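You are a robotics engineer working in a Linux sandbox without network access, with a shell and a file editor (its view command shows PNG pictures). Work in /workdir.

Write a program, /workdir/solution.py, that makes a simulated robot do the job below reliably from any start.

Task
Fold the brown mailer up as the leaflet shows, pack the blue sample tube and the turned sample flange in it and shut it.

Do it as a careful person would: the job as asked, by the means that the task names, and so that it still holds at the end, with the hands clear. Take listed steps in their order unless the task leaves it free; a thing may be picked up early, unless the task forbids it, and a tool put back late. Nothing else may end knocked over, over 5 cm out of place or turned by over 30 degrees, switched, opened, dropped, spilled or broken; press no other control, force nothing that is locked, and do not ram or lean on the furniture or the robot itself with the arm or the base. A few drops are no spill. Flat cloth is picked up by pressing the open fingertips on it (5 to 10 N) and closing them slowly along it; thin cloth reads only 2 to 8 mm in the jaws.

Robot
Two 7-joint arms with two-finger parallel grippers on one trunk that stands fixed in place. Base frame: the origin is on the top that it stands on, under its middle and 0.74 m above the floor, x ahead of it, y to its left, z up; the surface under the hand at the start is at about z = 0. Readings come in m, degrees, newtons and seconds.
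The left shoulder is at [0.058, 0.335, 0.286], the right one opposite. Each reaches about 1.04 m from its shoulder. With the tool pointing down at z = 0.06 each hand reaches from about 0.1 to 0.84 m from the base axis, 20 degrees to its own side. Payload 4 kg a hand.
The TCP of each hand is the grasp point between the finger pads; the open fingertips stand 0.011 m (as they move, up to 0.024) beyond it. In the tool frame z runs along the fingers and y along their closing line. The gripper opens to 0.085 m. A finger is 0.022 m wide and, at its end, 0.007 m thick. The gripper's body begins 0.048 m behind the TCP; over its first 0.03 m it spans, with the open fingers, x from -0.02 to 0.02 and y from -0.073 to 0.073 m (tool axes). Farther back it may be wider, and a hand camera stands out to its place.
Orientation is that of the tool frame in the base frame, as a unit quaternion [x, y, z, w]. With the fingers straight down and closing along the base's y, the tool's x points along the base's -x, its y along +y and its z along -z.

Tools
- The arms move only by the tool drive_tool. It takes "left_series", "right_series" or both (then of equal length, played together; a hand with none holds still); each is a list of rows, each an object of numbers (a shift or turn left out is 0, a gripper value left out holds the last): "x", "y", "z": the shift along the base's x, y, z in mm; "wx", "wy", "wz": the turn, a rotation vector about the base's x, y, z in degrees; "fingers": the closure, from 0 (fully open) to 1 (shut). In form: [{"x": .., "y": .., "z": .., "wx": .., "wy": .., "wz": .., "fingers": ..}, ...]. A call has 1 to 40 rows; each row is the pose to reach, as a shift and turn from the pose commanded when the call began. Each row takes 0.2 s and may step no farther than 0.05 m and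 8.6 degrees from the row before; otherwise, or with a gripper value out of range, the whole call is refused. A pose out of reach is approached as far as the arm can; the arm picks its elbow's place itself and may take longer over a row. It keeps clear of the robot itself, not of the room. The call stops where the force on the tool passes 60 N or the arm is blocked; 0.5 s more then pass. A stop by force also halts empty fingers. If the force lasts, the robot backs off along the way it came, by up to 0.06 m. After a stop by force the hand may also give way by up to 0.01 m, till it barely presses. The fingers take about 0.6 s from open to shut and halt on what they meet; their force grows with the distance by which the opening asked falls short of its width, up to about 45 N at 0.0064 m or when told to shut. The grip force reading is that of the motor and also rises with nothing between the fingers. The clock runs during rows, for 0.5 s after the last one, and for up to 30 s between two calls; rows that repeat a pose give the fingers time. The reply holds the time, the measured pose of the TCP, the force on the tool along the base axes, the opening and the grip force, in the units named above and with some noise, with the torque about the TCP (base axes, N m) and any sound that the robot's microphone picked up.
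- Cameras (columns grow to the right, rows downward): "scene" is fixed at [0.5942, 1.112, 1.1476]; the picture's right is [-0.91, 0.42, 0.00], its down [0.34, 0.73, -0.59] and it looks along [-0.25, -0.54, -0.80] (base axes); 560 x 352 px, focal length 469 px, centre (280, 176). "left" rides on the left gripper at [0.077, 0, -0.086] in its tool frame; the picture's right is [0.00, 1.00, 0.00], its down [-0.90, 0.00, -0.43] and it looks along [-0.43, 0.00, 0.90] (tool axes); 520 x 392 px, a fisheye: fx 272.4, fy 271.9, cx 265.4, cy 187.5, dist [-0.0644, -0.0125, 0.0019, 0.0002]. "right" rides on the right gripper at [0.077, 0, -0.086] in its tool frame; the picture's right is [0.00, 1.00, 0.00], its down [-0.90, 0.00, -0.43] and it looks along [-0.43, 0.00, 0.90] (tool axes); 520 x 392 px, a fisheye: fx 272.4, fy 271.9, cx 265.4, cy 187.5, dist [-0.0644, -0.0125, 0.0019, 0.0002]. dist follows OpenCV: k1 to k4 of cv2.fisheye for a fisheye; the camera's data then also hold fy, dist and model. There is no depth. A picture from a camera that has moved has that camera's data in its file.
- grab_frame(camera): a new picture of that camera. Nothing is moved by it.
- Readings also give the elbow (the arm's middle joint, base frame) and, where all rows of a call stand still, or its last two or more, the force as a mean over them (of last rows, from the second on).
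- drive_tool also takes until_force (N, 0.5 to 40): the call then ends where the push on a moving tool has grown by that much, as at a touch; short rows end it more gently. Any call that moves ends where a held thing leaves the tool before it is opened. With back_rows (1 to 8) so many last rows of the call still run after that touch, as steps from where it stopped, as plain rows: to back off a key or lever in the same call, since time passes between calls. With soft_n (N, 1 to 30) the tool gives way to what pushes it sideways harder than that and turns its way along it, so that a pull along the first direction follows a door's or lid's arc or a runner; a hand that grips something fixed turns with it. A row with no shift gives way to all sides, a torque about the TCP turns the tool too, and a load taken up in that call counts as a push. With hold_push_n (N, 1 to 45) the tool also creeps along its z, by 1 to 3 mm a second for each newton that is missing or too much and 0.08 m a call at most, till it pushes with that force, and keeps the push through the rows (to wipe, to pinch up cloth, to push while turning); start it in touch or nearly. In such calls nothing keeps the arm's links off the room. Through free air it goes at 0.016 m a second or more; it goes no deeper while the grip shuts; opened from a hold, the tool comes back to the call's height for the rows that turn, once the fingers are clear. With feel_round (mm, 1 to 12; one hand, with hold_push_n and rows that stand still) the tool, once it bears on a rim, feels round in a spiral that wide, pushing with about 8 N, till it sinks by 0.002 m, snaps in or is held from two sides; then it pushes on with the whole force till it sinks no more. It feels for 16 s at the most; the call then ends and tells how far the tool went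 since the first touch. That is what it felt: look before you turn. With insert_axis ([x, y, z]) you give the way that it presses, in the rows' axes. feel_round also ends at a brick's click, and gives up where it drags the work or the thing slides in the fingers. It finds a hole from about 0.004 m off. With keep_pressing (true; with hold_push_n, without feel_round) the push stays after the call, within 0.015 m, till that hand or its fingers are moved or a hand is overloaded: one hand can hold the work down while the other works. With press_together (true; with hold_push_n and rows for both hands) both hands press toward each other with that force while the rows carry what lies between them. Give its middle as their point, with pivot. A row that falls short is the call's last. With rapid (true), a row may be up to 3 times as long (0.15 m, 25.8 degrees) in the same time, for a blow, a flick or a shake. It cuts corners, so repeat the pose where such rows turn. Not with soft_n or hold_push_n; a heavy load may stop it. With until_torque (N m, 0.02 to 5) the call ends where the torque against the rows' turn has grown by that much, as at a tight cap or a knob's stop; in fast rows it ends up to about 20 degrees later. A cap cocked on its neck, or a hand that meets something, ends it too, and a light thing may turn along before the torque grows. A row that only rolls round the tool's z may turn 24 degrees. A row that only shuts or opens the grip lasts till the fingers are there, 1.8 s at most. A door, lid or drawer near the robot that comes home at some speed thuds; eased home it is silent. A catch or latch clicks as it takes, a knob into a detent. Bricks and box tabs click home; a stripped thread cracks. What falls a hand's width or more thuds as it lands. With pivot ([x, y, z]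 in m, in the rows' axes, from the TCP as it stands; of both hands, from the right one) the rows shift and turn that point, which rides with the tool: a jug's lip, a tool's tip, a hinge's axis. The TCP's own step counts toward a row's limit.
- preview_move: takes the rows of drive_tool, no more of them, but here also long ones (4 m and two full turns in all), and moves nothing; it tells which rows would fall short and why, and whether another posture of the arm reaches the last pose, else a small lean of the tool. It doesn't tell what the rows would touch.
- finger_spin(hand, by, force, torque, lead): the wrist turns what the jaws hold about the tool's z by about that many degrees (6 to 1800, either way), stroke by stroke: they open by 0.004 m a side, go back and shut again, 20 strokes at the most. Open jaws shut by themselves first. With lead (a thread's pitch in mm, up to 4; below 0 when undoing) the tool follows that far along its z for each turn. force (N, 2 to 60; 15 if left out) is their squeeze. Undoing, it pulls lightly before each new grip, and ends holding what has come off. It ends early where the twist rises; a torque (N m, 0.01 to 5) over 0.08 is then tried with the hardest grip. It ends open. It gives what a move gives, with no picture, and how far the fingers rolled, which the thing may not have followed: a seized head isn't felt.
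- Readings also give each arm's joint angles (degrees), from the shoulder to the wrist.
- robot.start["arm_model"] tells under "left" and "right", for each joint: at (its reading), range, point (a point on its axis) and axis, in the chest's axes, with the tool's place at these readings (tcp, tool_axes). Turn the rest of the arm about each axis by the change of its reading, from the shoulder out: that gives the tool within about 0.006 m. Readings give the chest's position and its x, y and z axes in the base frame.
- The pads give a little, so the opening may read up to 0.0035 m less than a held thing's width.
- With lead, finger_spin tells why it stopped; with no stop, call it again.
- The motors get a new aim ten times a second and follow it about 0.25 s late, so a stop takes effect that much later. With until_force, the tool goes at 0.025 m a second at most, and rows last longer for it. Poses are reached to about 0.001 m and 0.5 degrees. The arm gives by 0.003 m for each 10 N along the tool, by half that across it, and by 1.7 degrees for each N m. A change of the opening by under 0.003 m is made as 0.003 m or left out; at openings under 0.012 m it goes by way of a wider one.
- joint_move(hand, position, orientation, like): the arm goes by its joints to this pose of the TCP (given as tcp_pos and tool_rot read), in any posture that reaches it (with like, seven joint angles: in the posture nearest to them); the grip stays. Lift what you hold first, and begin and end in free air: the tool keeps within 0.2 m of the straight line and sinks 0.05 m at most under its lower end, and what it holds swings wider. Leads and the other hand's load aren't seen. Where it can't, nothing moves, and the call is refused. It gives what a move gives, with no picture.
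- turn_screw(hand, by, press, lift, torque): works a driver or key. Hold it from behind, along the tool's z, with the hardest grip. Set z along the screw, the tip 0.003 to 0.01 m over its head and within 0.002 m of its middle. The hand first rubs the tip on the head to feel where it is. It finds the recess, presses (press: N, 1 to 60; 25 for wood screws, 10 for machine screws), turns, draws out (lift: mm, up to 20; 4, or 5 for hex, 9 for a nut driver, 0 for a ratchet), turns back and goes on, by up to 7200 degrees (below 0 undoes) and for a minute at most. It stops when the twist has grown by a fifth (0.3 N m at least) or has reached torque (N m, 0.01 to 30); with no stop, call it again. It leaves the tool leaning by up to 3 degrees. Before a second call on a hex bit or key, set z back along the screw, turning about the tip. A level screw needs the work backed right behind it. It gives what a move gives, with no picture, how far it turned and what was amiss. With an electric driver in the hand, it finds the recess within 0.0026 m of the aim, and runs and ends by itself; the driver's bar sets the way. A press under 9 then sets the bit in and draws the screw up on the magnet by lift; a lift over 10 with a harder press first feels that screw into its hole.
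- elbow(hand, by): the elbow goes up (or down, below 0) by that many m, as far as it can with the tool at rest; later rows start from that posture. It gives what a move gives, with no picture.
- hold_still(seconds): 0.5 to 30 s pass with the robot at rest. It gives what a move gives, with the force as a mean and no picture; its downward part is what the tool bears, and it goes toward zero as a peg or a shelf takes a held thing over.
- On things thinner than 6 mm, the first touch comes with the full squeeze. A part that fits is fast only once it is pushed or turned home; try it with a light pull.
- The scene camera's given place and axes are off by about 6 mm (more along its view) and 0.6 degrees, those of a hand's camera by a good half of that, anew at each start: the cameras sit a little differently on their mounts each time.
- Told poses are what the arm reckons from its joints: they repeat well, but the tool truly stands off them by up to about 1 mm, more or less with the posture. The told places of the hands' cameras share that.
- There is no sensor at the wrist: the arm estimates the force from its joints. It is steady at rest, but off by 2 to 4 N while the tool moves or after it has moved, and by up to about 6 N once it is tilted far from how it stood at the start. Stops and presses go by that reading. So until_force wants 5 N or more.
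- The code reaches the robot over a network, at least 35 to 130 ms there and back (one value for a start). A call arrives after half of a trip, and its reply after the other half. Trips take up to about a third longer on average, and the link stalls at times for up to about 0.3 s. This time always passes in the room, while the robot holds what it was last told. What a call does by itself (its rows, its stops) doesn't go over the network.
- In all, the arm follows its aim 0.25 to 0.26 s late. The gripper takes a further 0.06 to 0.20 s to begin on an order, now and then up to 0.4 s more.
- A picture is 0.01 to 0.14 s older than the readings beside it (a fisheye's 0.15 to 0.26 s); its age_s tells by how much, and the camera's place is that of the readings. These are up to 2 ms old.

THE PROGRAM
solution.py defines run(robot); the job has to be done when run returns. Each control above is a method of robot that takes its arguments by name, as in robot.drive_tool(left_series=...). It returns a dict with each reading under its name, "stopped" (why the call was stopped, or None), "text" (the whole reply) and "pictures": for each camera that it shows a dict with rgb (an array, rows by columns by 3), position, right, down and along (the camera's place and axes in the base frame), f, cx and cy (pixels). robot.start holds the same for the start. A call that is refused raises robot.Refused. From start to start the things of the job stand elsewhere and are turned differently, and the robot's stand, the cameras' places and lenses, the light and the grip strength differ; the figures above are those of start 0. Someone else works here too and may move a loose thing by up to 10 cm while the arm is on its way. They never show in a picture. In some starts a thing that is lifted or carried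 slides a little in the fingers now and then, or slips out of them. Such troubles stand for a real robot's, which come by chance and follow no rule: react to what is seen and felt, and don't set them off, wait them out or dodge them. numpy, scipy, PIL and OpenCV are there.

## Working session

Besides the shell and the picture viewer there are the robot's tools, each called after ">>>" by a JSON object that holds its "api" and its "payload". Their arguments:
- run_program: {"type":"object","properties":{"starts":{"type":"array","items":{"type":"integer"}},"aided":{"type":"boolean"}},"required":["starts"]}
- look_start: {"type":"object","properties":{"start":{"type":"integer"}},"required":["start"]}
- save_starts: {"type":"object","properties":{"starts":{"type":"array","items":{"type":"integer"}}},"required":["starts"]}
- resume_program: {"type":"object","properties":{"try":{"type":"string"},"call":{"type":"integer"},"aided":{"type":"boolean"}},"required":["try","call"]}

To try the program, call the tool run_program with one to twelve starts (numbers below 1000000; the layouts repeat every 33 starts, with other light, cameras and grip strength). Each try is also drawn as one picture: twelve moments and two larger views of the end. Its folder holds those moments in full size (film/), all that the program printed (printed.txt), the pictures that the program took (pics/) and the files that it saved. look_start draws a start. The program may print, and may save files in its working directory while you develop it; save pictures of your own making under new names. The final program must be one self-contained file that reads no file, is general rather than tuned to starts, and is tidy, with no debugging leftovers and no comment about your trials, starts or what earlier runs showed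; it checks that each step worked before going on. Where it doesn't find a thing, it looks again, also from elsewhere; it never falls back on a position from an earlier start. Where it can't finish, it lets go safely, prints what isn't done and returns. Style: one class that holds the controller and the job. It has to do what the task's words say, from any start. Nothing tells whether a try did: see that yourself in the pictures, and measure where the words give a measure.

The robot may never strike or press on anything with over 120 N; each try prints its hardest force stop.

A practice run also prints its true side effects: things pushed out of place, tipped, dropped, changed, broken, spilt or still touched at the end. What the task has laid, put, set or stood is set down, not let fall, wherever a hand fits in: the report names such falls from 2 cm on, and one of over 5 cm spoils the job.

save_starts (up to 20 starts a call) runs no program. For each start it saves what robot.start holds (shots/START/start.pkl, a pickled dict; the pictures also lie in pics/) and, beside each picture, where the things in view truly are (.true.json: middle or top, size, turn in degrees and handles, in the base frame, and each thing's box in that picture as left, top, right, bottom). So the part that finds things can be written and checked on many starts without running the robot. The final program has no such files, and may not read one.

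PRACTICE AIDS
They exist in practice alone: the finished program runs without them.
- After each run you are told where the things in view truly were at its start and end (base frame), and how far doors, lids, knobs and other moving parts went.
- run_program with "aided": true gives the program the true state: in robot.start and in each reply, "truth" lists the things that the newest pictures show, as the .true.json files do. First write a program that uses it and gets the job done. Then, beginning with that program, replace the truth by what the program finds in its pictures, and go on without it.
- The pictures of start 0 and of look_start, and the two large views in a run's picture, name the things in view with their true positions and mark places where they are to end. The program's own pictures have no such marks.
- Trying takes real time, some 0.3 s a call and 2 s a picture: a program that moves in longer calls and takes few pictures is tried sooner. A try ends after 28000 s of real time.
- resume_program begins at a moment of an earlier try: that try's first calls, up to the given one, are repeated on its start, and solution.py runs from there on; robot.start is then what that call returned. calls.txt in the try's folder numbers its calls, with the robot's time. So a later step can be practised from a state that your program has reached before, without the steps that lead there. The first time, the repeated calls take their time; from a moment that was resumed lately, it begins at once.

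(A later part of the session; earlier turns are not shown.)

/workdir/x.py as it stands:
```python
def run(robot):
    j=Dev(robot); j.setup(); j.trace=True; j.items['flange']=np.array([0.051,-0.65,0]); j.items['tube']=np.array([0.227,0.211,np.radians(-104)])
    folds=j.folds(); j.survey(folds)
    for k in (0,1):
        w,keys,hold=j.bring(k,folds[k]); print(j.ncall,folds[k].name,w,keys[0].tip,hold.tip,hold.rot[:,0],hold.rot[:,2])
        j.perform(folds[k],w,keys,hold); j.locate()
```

```bash
cd /workdir && ls && wc -l src/*.py dev.py x.py && cat src/a_head.py
```

```text
base.py
build.py
cam.py
dev.py
fake.py
job.py
kin.py
lay.py
lib.py
mont.py
off.py
pics
prof
runs
shots
solution.py
src
start0
t0.py
t1.py
t2.py
t3.py
t4.py
tbl.py
v
x.py
  230 src/a_head.py
  331 src/b_arm.py
  105 src/c_fold.py
   65 src/d_do.py
  363 src/e_plan.py
  118 src/f_items.py
   72 dev.py
    6 x.py
 1290 total
"""Fold a roll-end mailer from its flat blank, pack a tube and a flange in it and shut it.

World lengths are in metres. Everything about the mailer is in millimetres in its own frame:
the origin is on the table under the middle of its floor, x runs along the front wall and
y points to the lid. Angles are in degrees unless they are joint angles.
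"""
import re
from collections import namedtuple
from functools import cache

import cv2
import numpy as np
from scipy import ndimage, optimize, sparse
from scipy.sparse.csgraph import dijkstra
from scipy.spatial import cKDTree
from scipy.spatial.transform import Rotation

HANDS = ("left", "right")
OTHER = {"left": "right", "right": "left"}
UP = np.array([0.0, 0.0, 1.0])
OPEN = 85.0  # widest gap of the fingers, mm
CARD = 3.0  # thickness of the card, mm
ITEM_SIZES = {"tube": (0.045, 0.013), "flange": (0.0, 0.027)}  # half length of the core, and radius round it
ITEM_WIDTHS = {"tube": 19.0, "flange": 52.0}  # mm
GRID, GRID_STEP = (25, 45, 36), 0.03  # mailer poses that the planner weighs: depth, length, turn
REGRIP = 25.0  # cost of one more grip or push, in seconds
ITEM_COST = 50.0  # cost of putting a thing aside
FOLDED = {"front": 90, "back": 90, "lid": 90, "tuck": 90, **{
    name + mark: 90 for name in ("front ear", "back ear", "outer", "top", "inner", "wing") for mark in "+-"}}

# A fingertip pose in the mailer's frame. pace is in mm per row, then is what follows on arrival.
Key = namedtuple("Key", "tip rot gap pace then", defaults=(0.0, 20.0, None))
# One two-handed fold: alternative lists of keys for the working hand, the mailer's shapes on the
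# way, where the other hand may hold it and how hard.
Fold = namedtuple("Fold", "name strokes shapes holds force")
# Over the grid of poses: a fold's slack and the slack for moving the mailer before it; the
# footprints of the fold and of the mailer before it.
Stage = namedtuple("Stage", "slack free busy covered")
# A move of the flat blank: a hand, its key and the direction in which it pushes an edge (None if it
# rubs on top); the poses of the blank on the way, and those with which the key goes.
Push = namedtuple("Push", "hand key inward way track")
Policy = namedtuple("Policy", "here moved onward")


class Failed(Exception):
    """A step did not work."""


def mirrored(points):
    return [(-x, y) for x, y in reversed(points)]


def blank_panels():
    """name: (parent, point on the crease, crease axis, outline on the flat blank)."""
    notch = [(10 * np.cos(a), -121.5 + 10 * np.sin(a)) for a in np.linspace(np.pi, 0, 5)]
    tuck = [(86, 236.4), (86, 273), (84, 281), (80, 287), (74, 291), (66, 293)]
    panels = {
        "floor": (None, (0, 0), (1, 0), [(-103.2, -59), (103.2, -59), (103.2, 59), (-103.2, 59)]),
        "front": ("floor", (0, -59), (-1, 0),
                  [(-100, -59), (-100, -121.5)] + notch + [(100, -121.5), (100, -59)]),
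        "back": ("floor", (0, 59), (1, 0), [(-100, 59), (100, 59), (100, 122), (-100, 122)]),
        "lid": ("back", (0, 122), (1, 0), [(-92, 122), (92, 122), (92, 236.4), (-92, 236.4)]),
        "tuck": ("lid", (0, 236.4), (1, 0), tuck + mirrored(tuck)),
    }
    ear = [(100, 61), (150, 61), (152, 64), (152, 103), (127, 117), (100, 119)]
    inner = [(173.1, -55.5), (235, -53), (235, 53), (173.1, 55.5)]
    wing = [(92, 123), (100, 124.5), (110, 129), (120, 137), (130, 149), (143, 170), (143, 210), (92, 229)]
    for side, mark in ((1, "+"), (-1, "-")):
        for name, parent, crease, outline in (
                ("front ear", "front", 100, [(x, -y) for x, y in reversed(ear)]),
                ("back ear", "back", 100, ear),
                ("outer", "floor", 103.2, [(103.2, -59), (166.3, -59), (166.3, 59), (103.2, 59)]),
                ("top", "outer" + mark, 166.3, [(166.3, -56), (173.1, -56), (173.1, 56), (166.3, 56)]),
                ("inner", "top" + mark, 173.1, inner),
                ("wing", "lid", 92, wing)):
            panels[name + mark] = (parent, (side * crease, 0), (0, -side),
                                   outline if side > 0 else mirrored(outline))
    return {name: (parent, np.array([*point, CARD / 2]), np.array([*axis, 0.0]), np.array(outline, float))
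            for name, (parent, point, axis, outline) in panels.items()}


PANELS = blank_panels()


def unit(vector):
    vector = np.asarray(vector, float)
    return vector / np.linalg.norm(vector, axis=-1, keepdims=True)


def turn(axis, degrees):
    return Rotation.from_rotvec(np.asarray(axis, float) * np.radians(degrees)).as_matrix()


def spin(angle, first=0, second=1):
    """Rotation matrices that turn one coordinate axis toward another by angles in radians."""
    angle = np.asarray(angle, float)
    rot = np.zeros(angle.shape + (3, 3)) + np.eye(3)
    rot[..., first, first] = rot[..., second, second] = np.cos(angle)
    rot[..., second, first] = np.sin(angle)
    rot[..., first, second] = -np.sin(angle)
    return rot


def wrap(angle):
    return (angle + np.pi) % (2 * np.pi) - np.pi


def heading(degrees):
    return np.array([np.cos(np.radians(degrees)), np.sin(np.radians(degrees))])


def attitude(camera, lean=(0, 0)):
    """Tool axes with the fingers down, the camera to one side and the wrist leaning toward x and y."""
    along = -unit([*np.tan(np.radians(lean)), 1.0])
    side = np.array([*camera, 0.0])
    side = unit(side - along * (side @ along))
    return np.column_stack([side, np.cross(along, side), along])


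def tip_reach(gap):
    """How far the fingertips stand beyond the TCP at a gap, both in mm."""
    return np.sqrt(57.5 ** 2 - (np.asarray(gap) / 2 - 5.7) ** 2) - 33.0


def panel_frames(shape):
    """Rotation and shift that take each panel from the flat blank to a shape (crease angles by name)."""
    frames = {None: (np.eye(3), np.zeros(3))}
    for name, (parent, point, axis, _) in PANELS.items():
        rot, shift = frames[parent]
        bend = turn(axis, shape.get(name, 0.0))
        frames[name] = (rot @ bend, shift + rot @ (point - bend @ point))
    return frames


def rim_points(outline, spacing):
    """Evenly spaced points round an outline, and its outward normals there."""
    points, normals = [], []
    for start, end in zip(outline, np.roll(outline, -1, axis=0)):
        count = max(1, round(np.linalg.norm(end - start) / spacing))
        points.append(start + np.outer((np.arange(count) + 0.5) / count, end - start))
        normals.append(np.tile(unit([end[1] - start[1], start[0] - end[0]]), (count, 1)))
    return np.vstack(points), np.vstack(normals)


@cache
def panel_points(name, spacing, filled):
    """Points on the rim of a panel of the flat blank and, if filled, all over it."""
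    outline = PANELS[name][3]
    flat = np.vstack([outline, rim_points(outline, spacing)[0]])
    if filled:
        low, high = outline.min(0), outline.max(0)
        grid = np.mgrid[low[0]:high[0]:spacing, low[1]:high[1]:spacing].reshape(2, -1).T
        contour = outline.astype(np.float32)
        flat = np.vstack([flat] + [p for p in grid if cv2.pointPolygonTest(contour, tuple(p), False) > 0])
    return np.column_stack([flat, np.full(len(flat), CARD / 2)])


def card_points(shape, spacing, filled=True):
    """Points on the mailer in a shape, in its own frame, in metres."""
    frames = panel_frames(shape)
    cloud = np.vstack([panel_points(name, spacing, filled) @ frames[name][0].T + frames[name][1] for name in PANELS])
    return cloud[np.unique(np.round(cloud / (0.6 * spacing)), axis=0, return_index=True)[1]] / 1000


def hand_balls(gap):
    """Spheres that cover a hand: centres in the tool frame and radii, in metres."""
    tip = float(tip_reach(gap))
    balls = [(0, side * y, z, r) for side in (1, -1) for y, z, r in (
        (gap / 2 + 4, tip - 10, 11), (gap / 2 + 7, tip - 29, 14), (gap / 2 + 14, tip - 49, 19),
        (42 + gap / 8, -62, 21))]
    balls += [(0, 0, -80, 36), (0, 0, -115, 42), (0, 0, -160, 44), (0, 0, -210, 45), (0, 0, -260, 46),
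              (0, 0, -309, 56), (76, 0, -102, 27), (52, 24, -176, 28), (52, -24, -176, 28)]
    balls = np.array(balls) / 1000
    return balls[:, :3], balls[:, 3]


def placed(pose, points):
    """Points of a thing's own frame in the world, for one pose (x, y, yaw) or many."""
    pose = np.asarray(pose, float)
    return points @ np.swapaxes(spin(pose[..., 2]), -1, -2) + (pose * [1, 1, 0])[..., None, :]


def local(pose, points):
    """World points in the frame of a thing at a pose (x, y, yaw)."""
    return (points - np.array([pose[0], pose[1], 0.0])) @ spin(pose[2])


def tool_pose(pose, key):
    """TCP position and tool axes in the world for a key, with the mailer at one pose or many."""
    tcp = (np.asarray(key.tip, float) - key.rot[:, 2] * tip_reach(key.gap)) / 1000
    return placed(pose, tcp[None])[..., 0, :], spin(np.asarray(pose)[..., 2]) @ key.rot


def ball_gap(first, first_radii, second, second_radii):
    """Least distance between two sets of spheres."""
    square = ((first ** 2).sum(-1)[..., :, None] + (second ** 2).sum(-1)[..., None, :]
              - 2 * first @ np.swapaxes(second, -1, -2))
    return (np.sqrt(np.maximum(square, 0)) - first_radii[:, None] - second_radii).min((-1, -2))




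def composed(pose, step):
    """Poses after steps that are given in the frames of those poses."""
    cos, sin = np.cos(pose[..., 2]), np.sin(pose[..., 2])
    return pose + np.stack([cos * step[..., 0] - sin * step[..., 1], sin * step[..., 0] + cos * step[..., 1],
                            step[..., 2] + 0 * cos], axis=-1)


def between(first, second, spacing=0.012):
    """Poses of the mailer on the straight way from one pose to another."""
    step = np.r_[second[:2] - first[:2], wrap(second[2] - first[2])]
    return first + np.outer(np.linspace(0, 1, 2 + int(np.linalg.norm(step * [1, 1, 0.25]) / spacing)), step)


def key_balls(key):
    """The spheres of a hand at a key, in the mailer's frame."""
    position, rot = tool_pose(np.zeros(3), key)
    centres, radii = hand_balls(key.gap)
    return position + centres @ rot.T, radii


def raised(key, height):
    """The key lifted so that the lowest corner of the fingertips is at a height over it."""
    return key._replace(tip=np.asarray(key.tip) + (height + 11 * abs(key.rot[2, 0])) * UP)


def withdrawn(key, distance):
    """The key drawn back along the fingers."""
    return key._replace(tip=np.asarray(key.tip) - distance * key.rot[:, 2], pace=20.0, then=None)
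```

```bash
cd /workdir && cat src/b_arm.py
```

```text
class MailerJob:
    """The controller of the two arms and the job that they do."""

    def __init__(self, robot):
        self.robot = robot
        self.reading = robot.start
        self.random = np.random.default_rng(0)
        self.aim = {hand: self.measured(hand) for hand in HANDS}
        self.gap = {hand: OPEN for hand in HANDS}
        self.shoulder, self.links = {}, {}
        for hand in HANDS:
            model = robot.start["arm_model"][hand]
            points = np.array(model["point"] + [model["tcp"]]) + robot.start["chest position"]
            self.shoulder[hand] = np.array([points[0, 0], points[0, 1], points[1, 2]])
            self.links[hand] = np.linalg.norm(np.diff(points[1::2], axis=0), axis=1)
        self.table = None  # pose of the table top
        self.leaflet = None  # pose of the leaflet's stand
        self.clutter = []  # (x, y, radius) of small things that must stay as they are
        self.items = {}  # poses of the things to pack that still lie on the table
        self.pose = None  # pose of the mailer
        self.shape = {}  # its crease angles
        self.holder = None  # the hand that holds the mailer
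        self.load = None  # the hand that carries a thing, and the thing's spheres in its tool frame
        self.sounds = []
        self.hold_lists = {}

    # ---- Arm model: the elbow stays above the line from shoulder to wrist.

    def measured(self, hand):
        return (np.array(self.reading[hand + "_tcp_pos"], float),
                Rotation.from_quat(self.reading[hand + "_tool_rot"]).as_matrix())

    def joints(self, hand, position, rot):
        """Six joint angles that reach tool poses, and the slack left to reach and joint limits."""
        upper, fore, tool = self.links[hand]
        wrist = position - tool * rot[..., 2] - self.shoulder[hand]
        distance = np.linalg.norm(wrist, axis=-1)
        pan = np.arctan2(wrist[..., 1], wrist[..., 0])
        bend = np.arccos(np.clip((distance ** 2 - upper ** 2 - fore ** 2) / (2 * upper * fore), -1, 1))
        lift = (np.arccos(wrist[..., 2] / distance)
                - np.arctan2(fore * np.sin(bend), upper + fore * np.cos(bend)))
        rest = np.swapaxes(spin(pan) @ spin(lift + bend, 2, 0), -1, -2) @ (rot * [-1, -1, 1])
        angles = np.stack([pan, lift, bend, np.arctan2(rest[..., 1, 2], rest[..., 0, 2]),
                           np.arccos(np.clip(rest[..., 2, 2], -1, 1)),
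                           np.arctan2(rest[..., 2, 1], -rest[..., 2, 0])], axis=-1)
        return angles, np.minimum(self.joint_slack(hand, angles), np.minimum(distance - 0.25, 0.722 - distance))

    def joint_slack(self, hand, angles):
        """Distance from the joints' limits; the wrist also keeps in front of the mast and off the shoulder's axis."""
        least, most = (-100, 150) if hand == "left" else (-150, 100)
        low, high = np.radians([[least, -40, 10, -140, 14, -170], [most, 100, 146, 140, 113, 170]])
        radius = np.sin(np.cumsum(angles[..., 1:3], axis=-1)) @ self.links[hand][:2]
        return np.minimum((np.minimum(angles - low, high - angles) * [0.3, 0.3, 1.0, 0.3, 0.3, 0.2]).min(-1),
                          radius - 0.2)

    def forward(self, hand, angles):
        """TCP position, tool axes and elbow for six joint angles."""
        upper, fore, tool = self.links[hand]
        pan, lift, bend, twist, flex, roll = np.moveaxis(angles, -1, 0)
        elbow = self.shoulder[hand] + upper * (spin(pan) @ spin(lift, 2, 0))[..., 2]
        forearm = spin(pan) @ spin(lift + bend, 2, 0)
        rot = forearm @ spin(twist) @ spin(flex, 2, 0) @ spin(roll) * [-1, -1, 1]
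        return elbow + fore * forearm[..., 2] + tool * rot[..., 2], rot, elbow

    def arm_balls(self, hand, position, rot, elbow, gap):
        """Spheres that cover the hand, the forearm and the upper arm."""
        centres, radii = hand_balls(gap)
        wrist = position - self.links[hand][2] * rot[..., 2]
        limbs = [wrist + (elbow - wrist) * share for share in (0.25, 0.5, 0.75, 1.0)]
        limbs += [elbow + (self.shoulder[hand] - elbow) * share for share in (0.2, 0.4, 0.6)]
        return (np.concatenate([position[..., None, :] + centres @ np.swapaxes(rot, -1, -2),
                                np.stack(limbs, axis=-2)], axis=-2),
                np.r_[radii, 0.05, 0.05, 0.055, 0.07, 0.055, 0.055, 0.055])

    def present_balls(self, hand):
        return self.arm_balls(hand, *self.measured(hand), np.array(self.reading[hand + "_elbow"]), self.gap[hand])

    # ---- Room model

    def room_distance(self, points):
        """Distance of points from the leaflet, the window behind the table and small things."""
        along, depth, height = np.moveaxis(local(self.leaflet, points), -1, 0)
        profile = np.maximum(np.maximum(0.453 * height - 0.891 * (depth + 0.0965), height - 0.265),
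                             0.976 * (depth - 0.0965) + 0.216 * height)
        beyond = np.abs(along) - 0.21
        distance = (np.hypot(np.maximum(profile, 0), np.maximum(beyond, 0))
                    + np.minimum(np.maximum(profile, beyond), 0))
        distance = np.minimum(distance, 0.39 - local(self.table, points)[..., 0])
        for x, y, radius in self.clutter:
            distance = np.minimum(distance, self.post_distance(points, x, y, 0.075) - radius)
        return distance

    @staticmethod
    def post_distance(points, x, y, height):
        return np.sqrt((points[..., 0] - x) ** 2 + (points[..., 1] - y) ** 2
                       + np.maximum(points[..., 2] - height, 0) ** 2)

    def trunk_distance(self, points):
        """Distance of points from the camera mast and the columns of the arms."""
        distance = np.minimum(self.post_distance(points, -0.015, 0, 1.0) - 0.04,
                              self.post_distance(points, 0.015, 0, 0.08) - 0.07)
        for x, y, z in self.shoulder.values():
            distance = np.minimum(distance, self.post_distance(points, x, y, z) - 0.06)
        return distance

    def item_distance(self, points, items=None):
        """Distance of points from the things to pack."""
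        distance = np.ones(points.shape[:-1])
        for name, pose in (self.items if items is None else items).items():
            half, radius = ITEM_SIZES[name]
            x, y, z = np.moveaxis(local(pose, points), -1, 0)
            distance = np.minimum(distance, np.sqrt(np.maximum(np.abs(x) - half, 0) ** 2 + y ** 2
                                                    + np.maximum(z - 0.01, 0) ** 2) - radius)
        return distance

    def table_margin(self, points):
        """How far points lie inside the table's edges."""
        return ([0.4, 0.7] - np.abs(local(self.table, points)[..., :2])).min(-1)

    def arm_clearance(self, balls, radii):
        """Clearance of an arm's spheres from the room and the trunk."""
        return np.minimum((self.room_distance(balls) - radii).min(-1),
                          (self.trunk_distance(balls[..., :-3, :]) - radii[:-3]).min(-1))

    def reach(self, hand, position, rot, gap):
        """Joint angles, slack and spheres of an arm at tool poses."""
        angles, slack = self.joints(hand, position, rot)
        balls, radii = self.arm_balls(hand, position, rot, self.forward(hand, angles)[2], gap)
        return angles, np.minimum(slack, self.arm_clearance(balls, radii) - 0.01), balls, radii

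    # ---- Motion

    def call(self, control, **arguments):
        try:
            self.reading = getattr(self.robot, control)(**arguments)
        except self.robot.Refused as refusal:
            raise Failed(f"the robot refused a move ({refusal})") from refusal
        self.sounds += [line for line in self.reading["text"].splitlines() if "click" in line.lower()]
        return self.reading

    def drive(self, ways, **options):
        """Lead hands through lists of (position, axes, gap, metres per row); False if stopped short."""
        rows = {hand: [] for hand in ways}
        last = {hand: (*self.aim[hand], self.gap[hand]) for hand in ways}
        for goals in zip(*ways.values()):
            turns = [Rotation.from_matrix(goal[1] @ last[hand][1].T).as_rotvec()
                     for hand, goal in zip(ways, goals)]
            count = max(max(np.linalg.norm(goal[0] - last[hand][0]) / goal[3], np.linalg.norm(rotvec) / 0.145,
                            abs(goal[2] - last[hand][2]) / (2000 * goal[3]))
                        for hand, goal, rotvec in zip(ways, goals, turns))
            count = max(1, int(np.ceil(count - 1e-6)))
            for hand, (position, rot, gap, _), rotvec in zip(ways, goals, turns):
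                start, start_rot, start_gap = last[hand]
                for share in np.arange(1, count + 1) / count:
                    rows[hand].append((start + (position - start) * share,
                                       Rotation.from_rotvec(rotvec * share).as_matrix() @ start_rot,
                                       start_gap + (gap - start_gap) * share))
                last[hand] = (position, rot, gap)
        while any(rows.values()):
            size = min(self.chunk_size(hand, rows[hand]) for hand in rows)
            stop = self.call("drive_tool", **options, **{
                hand + "_series": [self.row(hand, *goal) for goal in rows[hand][:size]] for hand in rows})["stopped"]
            for hand in rows:
                self.aim[hand], self.gap[hand] = rows[hand][:size][-1][:2], rows[hand][:size][-1][2]
                if stop:
                    self.aim[hand] = self.measured(hand)
            if stop and "left the tool" in stop and self.load is None:
                done = int(re.search(r"\d+", stop).group()) - 1
                return self.drive({hand: [(*goal, 0.049) for goal in rows[hand][done:]] for hand in rows}, **options)
            if stop:
                return False
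            rows = {hand: rows[hand][size:] for hand in rows}
        return True

    def chunk_size(self, hand, rows):
        """How many rows fit in one call; their turn from its start must stay short of a half turn."""
        for index, (_, rot, _) in enumerate(rows[:40]):
            if np.trace(rot @ self.aim[hand][1].T) < -0.9:
                return index
        return 40

    def row(self, hand, position, rot, gap):
        shift = (position - self.aim[hand][0]) * 1000
        rotvec = Rotation.from_matrix(rot @ self.aim[hand][1].T).as_rotvec(degrees=True)
        values = [*shift, *rotvec, np.clip(1 - gap / OPEN, 0, 1)]
        return dict(zip(("x", "y", "z", "wx", "wy", "wz", "fingers"), map(float, values)))

    def opening(self, hand):
        return self.reading[hand + "_opening"] * 1000

    def force(self, hand):
        return np.array(self.reading[hand + "_wrist_force"], float)

    def move(self, hand, position=None, rot=None, gap=None, pace=0.04, **options):
        goal = (self.aim[hand][0] if position is None else position, self.aim[hand][1] if rot is None else rot,
                self.gap[hand] if gap is None else gap, pace)
        return self.drive({hand: [goal]}, **options)

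    def settle(self, hand):
        """In free air: take up any difference between where the hand is and where it was sent."""
        position, rot = self.aim[hand]
        for _ in range(3):
            found, found_rot = self.measured(hand)
            if np.linalg.norm(found - position) < 0.002 and np.trace(found_rot @ rot.T) > 2.9995:
                return
            self.aim[hand] = (found, found_rot)
            self.move(hand, position, rot)
        self.aim[hand] = self.measured(hand)
        raise Failed(f"the {hand} hand does not get where it is sent")

    def straighten(self, hand):
        """In free air: bring an elbow that has swung sideways back over the line from shoulder to wrist."""
        angles = self.joints(hand, *self.aim[hand])[0]
        if np.linalg.norm(self.forward(hand, angles)[2] - self.reading[hand + "_elbow"]) > 0.04:
            self.call("elbow", hand=hand, by=0.3)
        if abs(self.reading[hand + "_joint angles"][2]) > 50 and self.aim[hand][0][2] > 0.2:
            pan, lift, bend, twist, flex, roll = np.degrees(angles)
            side = 1 if hand == "left" else -1
            self.call("joint_move", hand=hand, position=list(map(float, self.aim[hand][0])),
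                      orientation=list(map(float, Rotation.from_matrix(self.aim[hand][1]).as_quat())),
                      like=list(map(float, (-side * pan, lift, 0, bend, -side * twist, flex, side * roll))))

    def free_space(self, hand, gap):
        """A function that gives the clearance of an arm at joint angles from everything around it."""
        card = cKDTree(placed(self.pose, card_points(self.shape, 12))) if self.pose is not None else None
        other = self.present_balls(OTHER[hand])

        def clearance(angles):
            position, rot, elbow = self.forward(hand, angles)
            balls, radii = self.arm_balls(hand, position, rot, elbow, gap)
            if self.load is not None and self.load[0] == hand:
                balls = np.concatenate([position[:, None] + self.load[1] @ np.swapaxes(rot, -1, -2), balls], axis=1)
                radii = np.r_[self.load[2], radii]
            near = np.minimum(self.item_distance(balls), balls[..., 2])
            if card is not None:
                near = np.minimum(near, card.query(balls, distance_upper_bound=0.15)[0])
            return np.minimum.reduce([(near - radii).min(-1), self.arm_clearance(balls, radii) - 0.005,
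                                      ball_gap(balls, radii, *other) - 0.015,
                                      self.joint_slack(hand, angles) + 0.02])
        return clearance

    def route(self, hand, goal, clearance):
        """A list of joint angles that leads to a goal with room to spare, or None."""
        start = self.joints(hand, *self.aim[hand])[0]
        roll = np.radians(self.reading[hand + "_joint angles"][6]) * (1 if hand == "left" else -1)
        start[5] = roll + wrap(start[5] - roll)
        ends = np.array([start, goal])
        allowed = np.minimum(clearance(ends) - 0.002, 0.02)
        weight = np.array([0.6, 0.6, 0.5, 0.3, 0.35, 0.1])

        def passable(first, second):
            count = 2 + int(np.abs((second - first) * weight).sum() / 0.012)
            angles = np.linspace(first, second, count)
            away = np.abs((angles[:, None] - ends) * weight).sum(-1)
            return (clearance(angles) >= np.minimum((allowed + 0.1 * away).min(-1), 0.02)).all()

        def duration(path):
            return (np.abs(np.diff(path, axis=0)) * [1.3, 1.3, 1.3, 1, 1, 1]).max(-1).sum()

        def lifted(angles, height):
            position, rot, _ = self.forward(hand, angles)
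            return angles + wrap(self.joints(hand, position + height * UP, rot)[0] - angles)

        paths = [np.array([start, lifted(start, a), lifted(goal, b), goal])
                 for a in (0, 0.05, 0.12, 0.2, 0.3) for b in (0, 0.05, 0.12, 0.2, 0.3)]
        for path in sorted(paths, key=duration):
            if all(passable(a, b) for a, b in zip(path, path[1:])):
                return path
        trees = [([start], [0]), ([goal], [0])]
        for attempt in range(900):
            aim = start + (goal - start) * self.random.uniform() + self.random.normal(size=6) * [.7, .4, .4, .5, .5, .7]
            tips = {}
            for side in (attempt % 2, 1 - attempt % 2):
                nodes, parents = trees[side]
                distance = np.abs((np.array(nodes) - aim) * weight).sum(-1)
                parent = distance.argmin()
                if not tips:
                    aim = nodes[parent] + (aim - nodes[parent]) * min(1, 0.15 / distance[parent])
                if not passable(nodes[parent], aim):
                    break
                nodes.append(aim)
                parents.append(parent)
                tips[side] = [len(nodes) - 1]
                while tips[side][-1]:
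                    tips[side].append(parents[tips[side][-1]])
            if len(tips) == 2:
                nodes = [trees[0][0][i] for i in tips[0][::-1]] + [trees[1][0][i] for i in tips[1][1:]]
                path = [0]
                while path[-1] < len(nodes) - 1:
                    path.append(next(i for i in range(len(nodes) - 1, path[-1], -1)
                                     if i == path[-1] + 1 or passable(nodes[path[-1]], nodes[i])))
                return np.array(nodes)[path]
        return None

    def travel(self, hand, position, rot, gap=None, insist=True):
        """Bring a hand through free air to a pose, moving the other one aside if it is free and in the way."""
        gap = self.gap[hand] if gap is None else gap
        goal = self.joints(hand, position, rot)[0]
        path = self.route(hand, goal, self.free_space(hand, max(gap, self.gap[hand])))
        if path is None and insist and self.holder is None:
            self.park(OTHER[hand], insist=False)
            path = self.route(hand, goal, self.free_space(hand, max(gap, self.gap[hand])))
        if path is None:
            raise Failed(f"no free way for the {hand} hand")
        way, last = [], self.aim[hand]
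        angles = np.vstack([np.linspace(a, b, 2 + int(np.abs(b - a).max() / 0.01))[1:]
                            for a, b in zip(path, path[1:])])
        poses = list(zip(*self.forward(hand, angles)[:2]))
        for this, following in zip(poses, poses[1:]):
            if np.linalg.norm(following[0] - last[0]) > 0.045 or np.trace(following[1] @ last[1].T) < 2.98:
                way.append((*this, gap, 0.049))
                last = this
        way.append((position, rot, gap, 0.049))
        for part in np.array_split(np.arange(len(way)), 1 + len(way) // 22):
            if not self.drive({hand: way[part[0]:part[-1] + 1]}):
                raise Failed(f"the {hand} hand met something on its way")
            self.straighten(hand)
        self.settle(hand)

    def rest_pose(self, hand):
        """A pose high up on the hand's own side, clear of the work."""
        side = 1 if hand == "left" else -1
        position = self.shoulder[hand] * [1, 1, 0] + [*(0.36 * heading(55 * side)), 0.3]
        return position, attitude(heading(55 * side))

    def park(self, hand, insist=True):
        position, rot = self.rest_pose(hand)
        if np.linalg.norm(self.aim[hand][0] - position) > 0.01:
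            roll = np.clip(self.joints(hand, *self.aim[hand])[0][5], -2.0, 2.0)
            self.travel(hand, position, spin(-roll) @ rot, insist=insist)
```

```bash
cd /workdir && cat src/c_fold.py src/d_do.py dev.py x.py
```

```text
    # ---- The folds

    @staticmethod
    def against(point, normal, rot, length=0.0):
        """Where the shut fingertips stand when they just touch a plane through a point from the normal's side."""
        depth = 11 * abs(normal @ rot[:, 0]) + 8 * abs(normal @ rot[:, 1]) + length * max(normal @ rot[:, 2], 0)
        return point + normal * depth

    @staticmethod
    def beside(point, outward, rot):
        """Where the shut fingertips stand when their end touches a point from a side."""
        return point + rot[:, :2] @ ([11, 8] * np.clip(4 * np.asarray(outward) @ rot[:, :2], -1, 1))

    def over_bend(self, sign, x, rot):
        """Keys that push the front (-1) or back (+1) wall over by its outer face, and let it come back."""
        keys = []
        for angle, then in ((90, None), (110, None), (131, "dwell"), (100, None)):
            cos, sin = heading(angle)
            along, normal = np.array([0, sign * cos, sin]), np.array([0, sign * sin, -cos])
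            touch = np.array([x, sign * 59, CARD / 2]) + 48 * along + CARD / 2 * normal
            keys.append(Key(self.beside(touch, (0, sign, 0), rot), rot, 0, 10, then))
        return keys

    def rub(self, outward, camera, way):
        """Keys that set the shut fingertips down outside an edge and then lead their inner side along
        a way of (point, lean, pace)."""
        outward = np.array([*outward, 0.0])
        rots = [attitude(camera, lean * outward[:2]) for _, lean, _ in way]
        keys = [Key(self.beside(np.array(point, float), outward, rot), rot, 0, pace)
                for (point, _, pace), rot in zip(way, rots)]
        down = keys[0]._replace(tip=keys[0].tip + 20 * outward, pace=10, then="touch")
        return [withdrawn(down, 30), down] + keys

    def front_fold(self, shape):
        """Rub the front wall's edge up with a fingertip, then bend the wall past upright till it sets."""
        strokes = []
        for camera in ((0, -1), (1, 0), (-1, 0), (0, 1)):
            for x in (30, -30):
                keys = self.rub((0, -1), camera, [
                    ((x, -59 - 62.5 * heading(angle)[0] + press, 62.5 * heading(angle)[1]), lean, 4) for
                    angle, lean, press in ((0, 0, 10), (10, 0, 10), (20, 0, 10), (30, 4, 9), (40, 10, 8), (48, 15, 6))])
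                rot = keys[-1].rot
                strokes.append(keys + self.over_bend(-1, x, rot) + [Key((x, -100, 50), rot), Key((x, -110, 90), rot)])
        return Fold("front wall", strokes, [shape] + [{**shape, "front": a} for a in (50, 90, 131, 78)],
                    self.holds([(0, 15), (-25, 15), (25, 15), (0, 35)], 70), 32)

    def back_fold(self, shape):
        """Rub the lid's far edge up, plough under it to the back wall and bend that past upright."""
        strokes = []
        for x in (0, 40, -40):
            keys = self.rub((0, 1), (0, 1), [((x, y, z), lean, pace) for y, z, lean, pace in (
                (289, 0, 0, 4), (288, 12, 0, 6), (284, 35, 5, 6), (272, 65, 15, 6), (250, 90, 25, 6),
                (180, 85, 25, 10), (110, 62, 25, 10))])
            rot = keys[-1].rot
            strokes.append(keys + self.over_bend(1, x, rot) + [Key((x, 110, 50), rot), Key((x, 160, 70), rot)])
        return Fold("back wall", strokes, [{**shape, "back": b, "lid": l} for b, l in ((0, 0), (35, 25), (78, 0))],
                    [Key((x, -25, CARD), attitude((0, -1), (0, -4)), 70, then="press") for x in (0, 35, -35)], 20)

    def ear_fold(self, shape, side, sign):
        """Swing an ear of the front (-1) or back (+1) wall round, past square, till it sets."""
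        wall = "back" if sign > 0 else "front"
        name = f"{wall} ear{'+' if side > 0 else '-'}"
        cos, sin = heading(shape[wall])
        along, inward = np.array([0, sign * cos, sin]), np.array([0, -sign * sin, cos])
        outward = np.array([side, 0.0, 0.0])
        rot = attitude((side, 0), (side * 15, -20) if sign > 0 else (side * 8, 0))
        root = np.array([side * 100, sign * 59, CARD / 2]) + 26 * along

        def key(angle, radius=40, off=0.0, pace=10):
            cos, sin = heading(angle)
            normal = sin * outward - cos * inward
            touch = root + radius * (cos * outward + sin * inward) + (CARD / 2 + off) * normal
            return Key(self.against(touch, normal, rot, 22), rot, 0, pace)

        keys = [key(0, 85, 8, 20), key(0, 46, 8, 20)]
        keys.insert(0, keys[0]._replace(tip=keys[0].tip + 50 * UP))
        keys += [key(30, 44), key(60), key(90), key(120), key(150)._replace(then="dwell"), key(110), key(70, 42)]
        keys.append(keys[-1]._replace(tip=keys[-1].tip + 60 * UP + 15 * outward, pace=20))
        return Fold(name, [keys], [{**shape, name: a} for a in (0, 90, 150, 85)],
                    self.holds([(-side * 35, -5), (-side * 55, -5)], 45), 12)

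    def side_fold(self, shape, side):
        """Raise a side wall, roll its inner half over the ears and pinch the two till the tabs click."""
        mark = "+" if side > 0 else "-"

        def key(x, z, gap, lean, pace, then=None):
            """x and z are those of the pad's end on the finger that is nearer to the middle."""
            rot = attitude((0, -1), (side * lean, 0))
            cos, sin = heading(-lean)
            return Key((side * (x + gap / 2 * cos), -4, z + gap / 2 * sin), rot, gap, pace, then)

        keys = [key(256, 30, 0, 0, 20), key(256, 0, 0, 0, 10, "touch"), key(238, 0, 0, 0, 4),
                key(237, 12, 0, 0, 4), key(231, 30, 0, 8, 5), key(216, 48, 0, 15, 6), key(190, 56, 0, 20, 8),
                key(150, 52, 0, 20, 8), key(110, 50, 0, 20, 8), key(106, 72, 0, 15, 8), key(82, 74, 0, 8, 8),
                key(60, 68, 76, 0, 6), key(58, 50, 78, 0, 6), key(60, 46, 46, 0, 6), key(70, 36, 36, 0, 5),
                key(84, 30, 22, 0, 5), key(100, 28, 0, 0, 5, "pinch"), key(80, 28, 40, 0, 20), key(80, 85, 40, 0, 20)]
        shapes = [{**shape, "outer" + mark: o, "top" + mark: t, "inner" + mark: t}
                  for o, t in ((0, 0), (45, 15), (90, 20), (90, 45), (90, 70), (90, 90))]
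        return Fold("side wall" + mark, [keys], shapes, self.holds([(-side * 45, -5), (-side * 62, -5)], 45), 20)

    @staticmethod
    def holds(places, gap):
        """Ways to press both fingertips on the mailer's floor, upright ones first."""
        return [Key((x, y, CARD), attitude(heading(camera), lean * heading(camera)), gap)
                for lean in (0, 15, -15, 28, -28) for x, y in places for camera in range(0, 360, 30)]
    # ---- Doing a fold

    def press(self, hand, force):
        """Lower a hand that hovers just over the card till it presses with about a force."""
        start = self.force(hand)[2]
        self.move(hand, self.aim[hand][0] - (0.008 + force * 0.0003) * UP, pace=0.005)
        for _ in range(4):
            missing = force - (self.force(hand)[2] - start)
            if abs(missing) < 2.5 + 0.1 * force:
                return
            self.move(hand, self.aim[hand][0] - min(missing * 0.00032, 0.005) * UP)
        raise Failed(f"the {hand} hand finds nothing to press on")

    def approach(self, hand, keys, poses=None, pose=None):
        """Bring a hand to the first of some keys, with the other hand out of the way of them all."""
        poses = self.pose[None] if poses is None else poses
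        other = self.present_balls(OTHER[hand])
        if self.holder is None:
            for key in keys:
                if ball_gap(*self.reach(hand, *tool_pose(poses, key), key.gap)[2:], *other).min() < 0.04:
                    self.park(OTHER[hand])
                    break
        self.travel(hand, *tool_pose(self.pose if pose is None else pose, keys[0]), keys[0].gap)

    def take_hold(self, hand, key, force):
        """Press the fingertips on the card or, for a key that says so, pinch it between them."""
        if key.then == "grip":
            self.approach(hand, [withdrawn(key, 65), key])
            self.stroke(hand, [key])
        else:
            self.approach(hand, [raised(key, 70), key])
            self.move(hand, tool_pose(self.pose, raised(key, 8))[0])
            self.press(hand, force)
        self.holder = hand

    def let_go(self, key):
        hand, self.holder = self.holder, None
        if key.then == "grip":
            self.stroke(hand, [key._replace(then="pause"), withdrawn(key, 65)])
        else:
            self.stroke(hand, [raised(key, 10)._replace(pace=10), raised(key, 80)._replace(pace=40)])

    def stroke(self, hand, keys):
        """Lead a hand through keys. After a touch, heights count from the table as it was felt."""
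        way, lift = [], 0.0
        for index, key in enumerate(keys):
            position, rot = tool_pose(self.pose, key)
            way.append((position + (lift - 0.002 * (key.then == "touch")) * UP, rot, key.gap, key.pace / 1000))
            if key.then or index == len(keys) - 1:
                if not self.drive({hand: way}):
                    raise Failed(f"the {hand} hand was stopped in a fold")
                way = []
            if key.then == "touch":
                lift = self.measured(hand)[0][2] - position[2] - 0.0003
            elif key.then == "dwell":
                self.call("hold_still", seconds=4.0)
            elif key.then == "grip":
                self.move(hand, tool_pose(self.pose, key._replace(gap=0))[0], gap=0, pace=0.005)

    def perform(self, fold, worker, keys, hold):
        self.take_hold(OTHER[worker], hold, fold.force)
        self.approach(worker, keys)
        self.stroke(worker, keys[1:])
        self.shape = fold.shapes[-1]
        self.let_go(hold)
import pickle, time
np.set_printoptions(precision=3,suppress=True,linewidth=200)
SHORT={'front wall':'front','back wall':'back','lid':'lid','tuck flap':'tuck','left front ear':'front ear-','right front ear':'front ear+','left back ear':'back ear-','right back ear':'back ear+','left outer wall':'outer-','left wall top':'top-','left inner wall':'inner-','right outer wall':'outer+','right wall top':'top+','right inner wall':'inner+','left lid wing':'wing-','right lid wing':'wing+'}
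ABBR=lambda k:''.join(w[0] for w in k.rstrip('+-').split())+(k[-1] if k[-1] in '+-' else '') if k not in('tuck','lid') else k
class Dev(MailerJob):
    def __init__(s,robot,table=(0.35,-0.05,0.)):
        if 'arm_model' not in robot.start:
            robot.start['arm_model']=ARM_MODEL
        super().__init__(robot); s.th={}; s.note(robot.start); s.table=np.array(table); s.ncall=0; s.trace=False
        for h in HANDS: s.gap[h]=min(OPEN,max(0,s.opening(h)))
    def note(s,rep):
        for t in rep.get('truth') or []: s.th[t['name']]=t
    def call(s,control,**kw):
        r=super().call(control,**kw); s.note(r); s.ncall+=1
        with open('log.txt','a') as f:
            f.write(f"{s.ncall} {control} t{r['clock']} {[ (k,len(v)) for k,v in kw.items() if k.endswith('series')]} stop={r['stopped']}\n")
            for h in HANDS:
                if h+'_series' in kw or control!='drive_tool': f.write(f"    {h} {r[h+'_tcp_pos']} {r[h+'_tool_rot']} q{r[h+'_joint angles']} F{r[h+'_wrist_force']} op{r[h+'_opening']} ff{r[h+'_finger_force']}\n")
            if 'brown mailer' in s.th: f.write('    '+s.state()+'\n')
        extra=[l for l in r['text'].splitlines() if any(w in l.lower() for w in('click','thud','sound','crack','stop'))]
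        if extra: print('   !!',r['clock'],' | '.join(extra)[:200])
        return r
    def tpose(s,n): t=s.th[n]; return np.array([*t['centre'][:2],np.radians(t['yaw'])])
    def angles(s): return {v:s.th['brown mailer '+k]['now'] for k,v in SHORT.items() if 'brown mailer '+k in s.th}
    def sync(s):
        s.pose=s.tpose('brown mailer')
        if 'leaflet' in s.th: s.leaflet=s.tpose('leaflet')
    def state(s):
        m=s.th['brown mailer']
        return f"[{m['centre'][0]:.3f} {m['centre'][1]:.3f} {m['centre'][2]:.3f} {m['yaw']} t{m.get('tilt')}] "+' '.join(f"{ABBR(k)}={v:.0f}" for k,v in s.angles().items() if abs(v)>=2)
    def tip(s,h):
        p,R=s.measured(h); return local(s.pose,p+R[:,2]*tip_reach(max(0,s.opening(h)))/1000)*1000
    def say(s,h,txt=''):
        print(f"{s.ncall} t{s.reading['clock']:.0f}",txt,'tip',s.tip(h).round(0),'op%.0f'%s.opening(h),'F',(s.force(h)@spin(s.pose[2])).round(0),'H%.0f'%s.force(OTHER[h])[2],s.state())
    def snap(s,cam='scene'):
        r=s.robot.grab_frame(camera=cam); s.note(r); s.ncall+=1; return r['pictures'][cam]
ARM_MODEL={'left': {'at': [7.13, 23.69, -30.42, 92.24, 12.74, 67.53, 139.65], 'range': [[-175.0, 175.0], [-126.0, 126.0], [-175.0, 175.0], [2.0, 145.0], [-175.0, 175.0], [-117.0, 117.0], [-175.0, 175.0]], 'point': [[0.06, 0.33, -0.1283], [0.0607, 0.3353, 0.0], [0.1453, 0.3312, 0.1927], [0.2256, 0.3156, 0.3866], [0.3688, 0.1859, 0.3083], [0.4434, 0.1224, 0.2678], [0.4433, 0.1223, 0.1004]], 'axis': [[0.0, 0.0, -1.0], [0.1241, 0.9923, 0.0], [0.3987, -0.0499, 0.9157], [0.5671, 0.7981, -0.2034], [0.7046, -0.598, -0.382], [0.6472, 0.7623, 0.0003], [0.0004, 0.0001, -1.0]], 'slides': [False, False, False, False, False, False, False], 'tcp': [0.4434, 0.1223, -0.0417], 'tool_axes': [[-1.0, -0.0004, -0.0004], [-0.0004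, 1.0, 0.0001], [0.0004, 0.0001, -1.0]]}, 'right': {'at': [121.11, -31.62, 74.22, 100.91, 30.32, 88.72, 129.78], 'range': [[-175.0, 175.0], [-126.0, 126.0], [-175.0, 175.0], [2.0, 145.0], [-175.0, 175.0], [-117.0, 117.0], [-175.0, 175.0]], 'point': [[0.06, -0.33, -0.1283], [0.0646, -0.3272, 0.0], [0.1271, -0.4184, 0.1792], [0.1799, -0.5092, 0.3616], [0.3091, -0.3456, 0.3604], [0.3768, -0.2641, 0.3581], [0.3768, -0.2639, 0.1907]], 'axis': [[0.0, 0.0, 1.0], [-0.8561, -0.5167, 0.0], [-0.2709, 0.4488, -0.8516], [-0.6563, 0.5611, 0.5045], [-0.6402, -0.7679, 0.0212], [-0.7681, 0.6403, -0.0003], [-0.001, -0.0007, 1.0]], 'slides': [False, False, False, False, False, False, False], 'tcp': [0.377, -0.2638, 0.0486], 'tool_axes': [[-1.0, 0.0006, -0.001], [0.0006, 1.0, 0.0007], [0.001, 0.0007, -1.0]]}}
def _setup(s,table=(0.35,-0.05,0.),leaflet=(0.579,-0.062,-87),clutter=[(0.52,0.5,0.04)]):
    s.table=np.array(table); s.leaflet=np.array([leaflet[0],leaflet[1],np.radians(leaflet[2])]); s.clutter=clutter
    s.items={k:s.tpose(n) for k,n in (('tube','blue sample tube'),('flange','turned sample flange')) if n in s.th}
    s.sync()
Dev.setup=_setup
def _locate(s):
    old=s.pose.copy(); s.sync(); d=s.pose-old
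    print(s.ncall,'locate: off',(d[:2]*1000).round(),np.degrees(wrap(d[2])).round(1),s.state())
Dev.locate=_locate
def _stroke(s,hand,keys):
    if not s.trace or len(keys)<4: return MailerJob.stroke(s,hand,keys)
    lift=0
    for i,key in enumerate(keys):
        position,rot=tool_pose(s.pose,key)
        ok=s.drive({hand:[(position+(lift-0.002*(key.then=='touch'))*UP,rot,key.gap,key.pace/1000)]})
        if key.then=='touch': lift=s.measured(hand)[0][2]-position[2]-0.0003
        elif key.then=='dwell': s.call('hold_still',seconds=4.0)
        s.say(hand,f"k{i}{np.round(key.tip).astype(int)}".replace('  ',' '))
        if not ok: raise Failed('stopped')
Dev.stroke=_stroke
def _folds(j):
    folds=[j.front_fold({})]; folds.append(j.back_fold(folds[-1].shapes[-1]))
    for g in (-1,1):
        for s in (1,-1): folds.append(j.ear_fold(folds[-1].shapes[-1],s,g))
    for s in (1,-1): folds.append(j.side_fold(folds[-1].shapes[-1],s))
    return folds
Dev.folds=_folds
NAMES={'tube':'blue sample tube','flange':'turned sample flange'}
def _refind(s,name,hand):
    s.items[name]=s.tpose(NAMES[name]); return True
Dev.refind=_refind
for _n in ('push','lead','put_aside','pack'):
    def _w(s,*a,_n=_n):
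        print(s.ncall,f"t{s.reading['clock']:.0f}",_n,[x if isinstance(x,str) or x is None else x[-1] for x in a if isinstance(x,str) or x is None or (isinstance(x,np.ndarray) and x.ndim==2)]); return getattr(MailerJob,_n)(s,*a)
    setattr(Dev,_n,_w)
def run(robot):
    j=Dev(robot); j.setup(); j.trace=True; j.items['flange']=np.array([0.051,-0.65,0]); j.items['tube']=np.array([0.227,0.211,np.radians(-104)])
    folds=j.folds(); j.survey(folds)
    for k in (0,1):
        w,keys,hold=j.bring(k,folds[k]); print(j.ncall,folds[k].name,w,keys[0].tip,hold.tip,hold.rot[:,0],hold.rot[:,2])
        j.perform(folds[k],w,keys,hold); j.locate()
```

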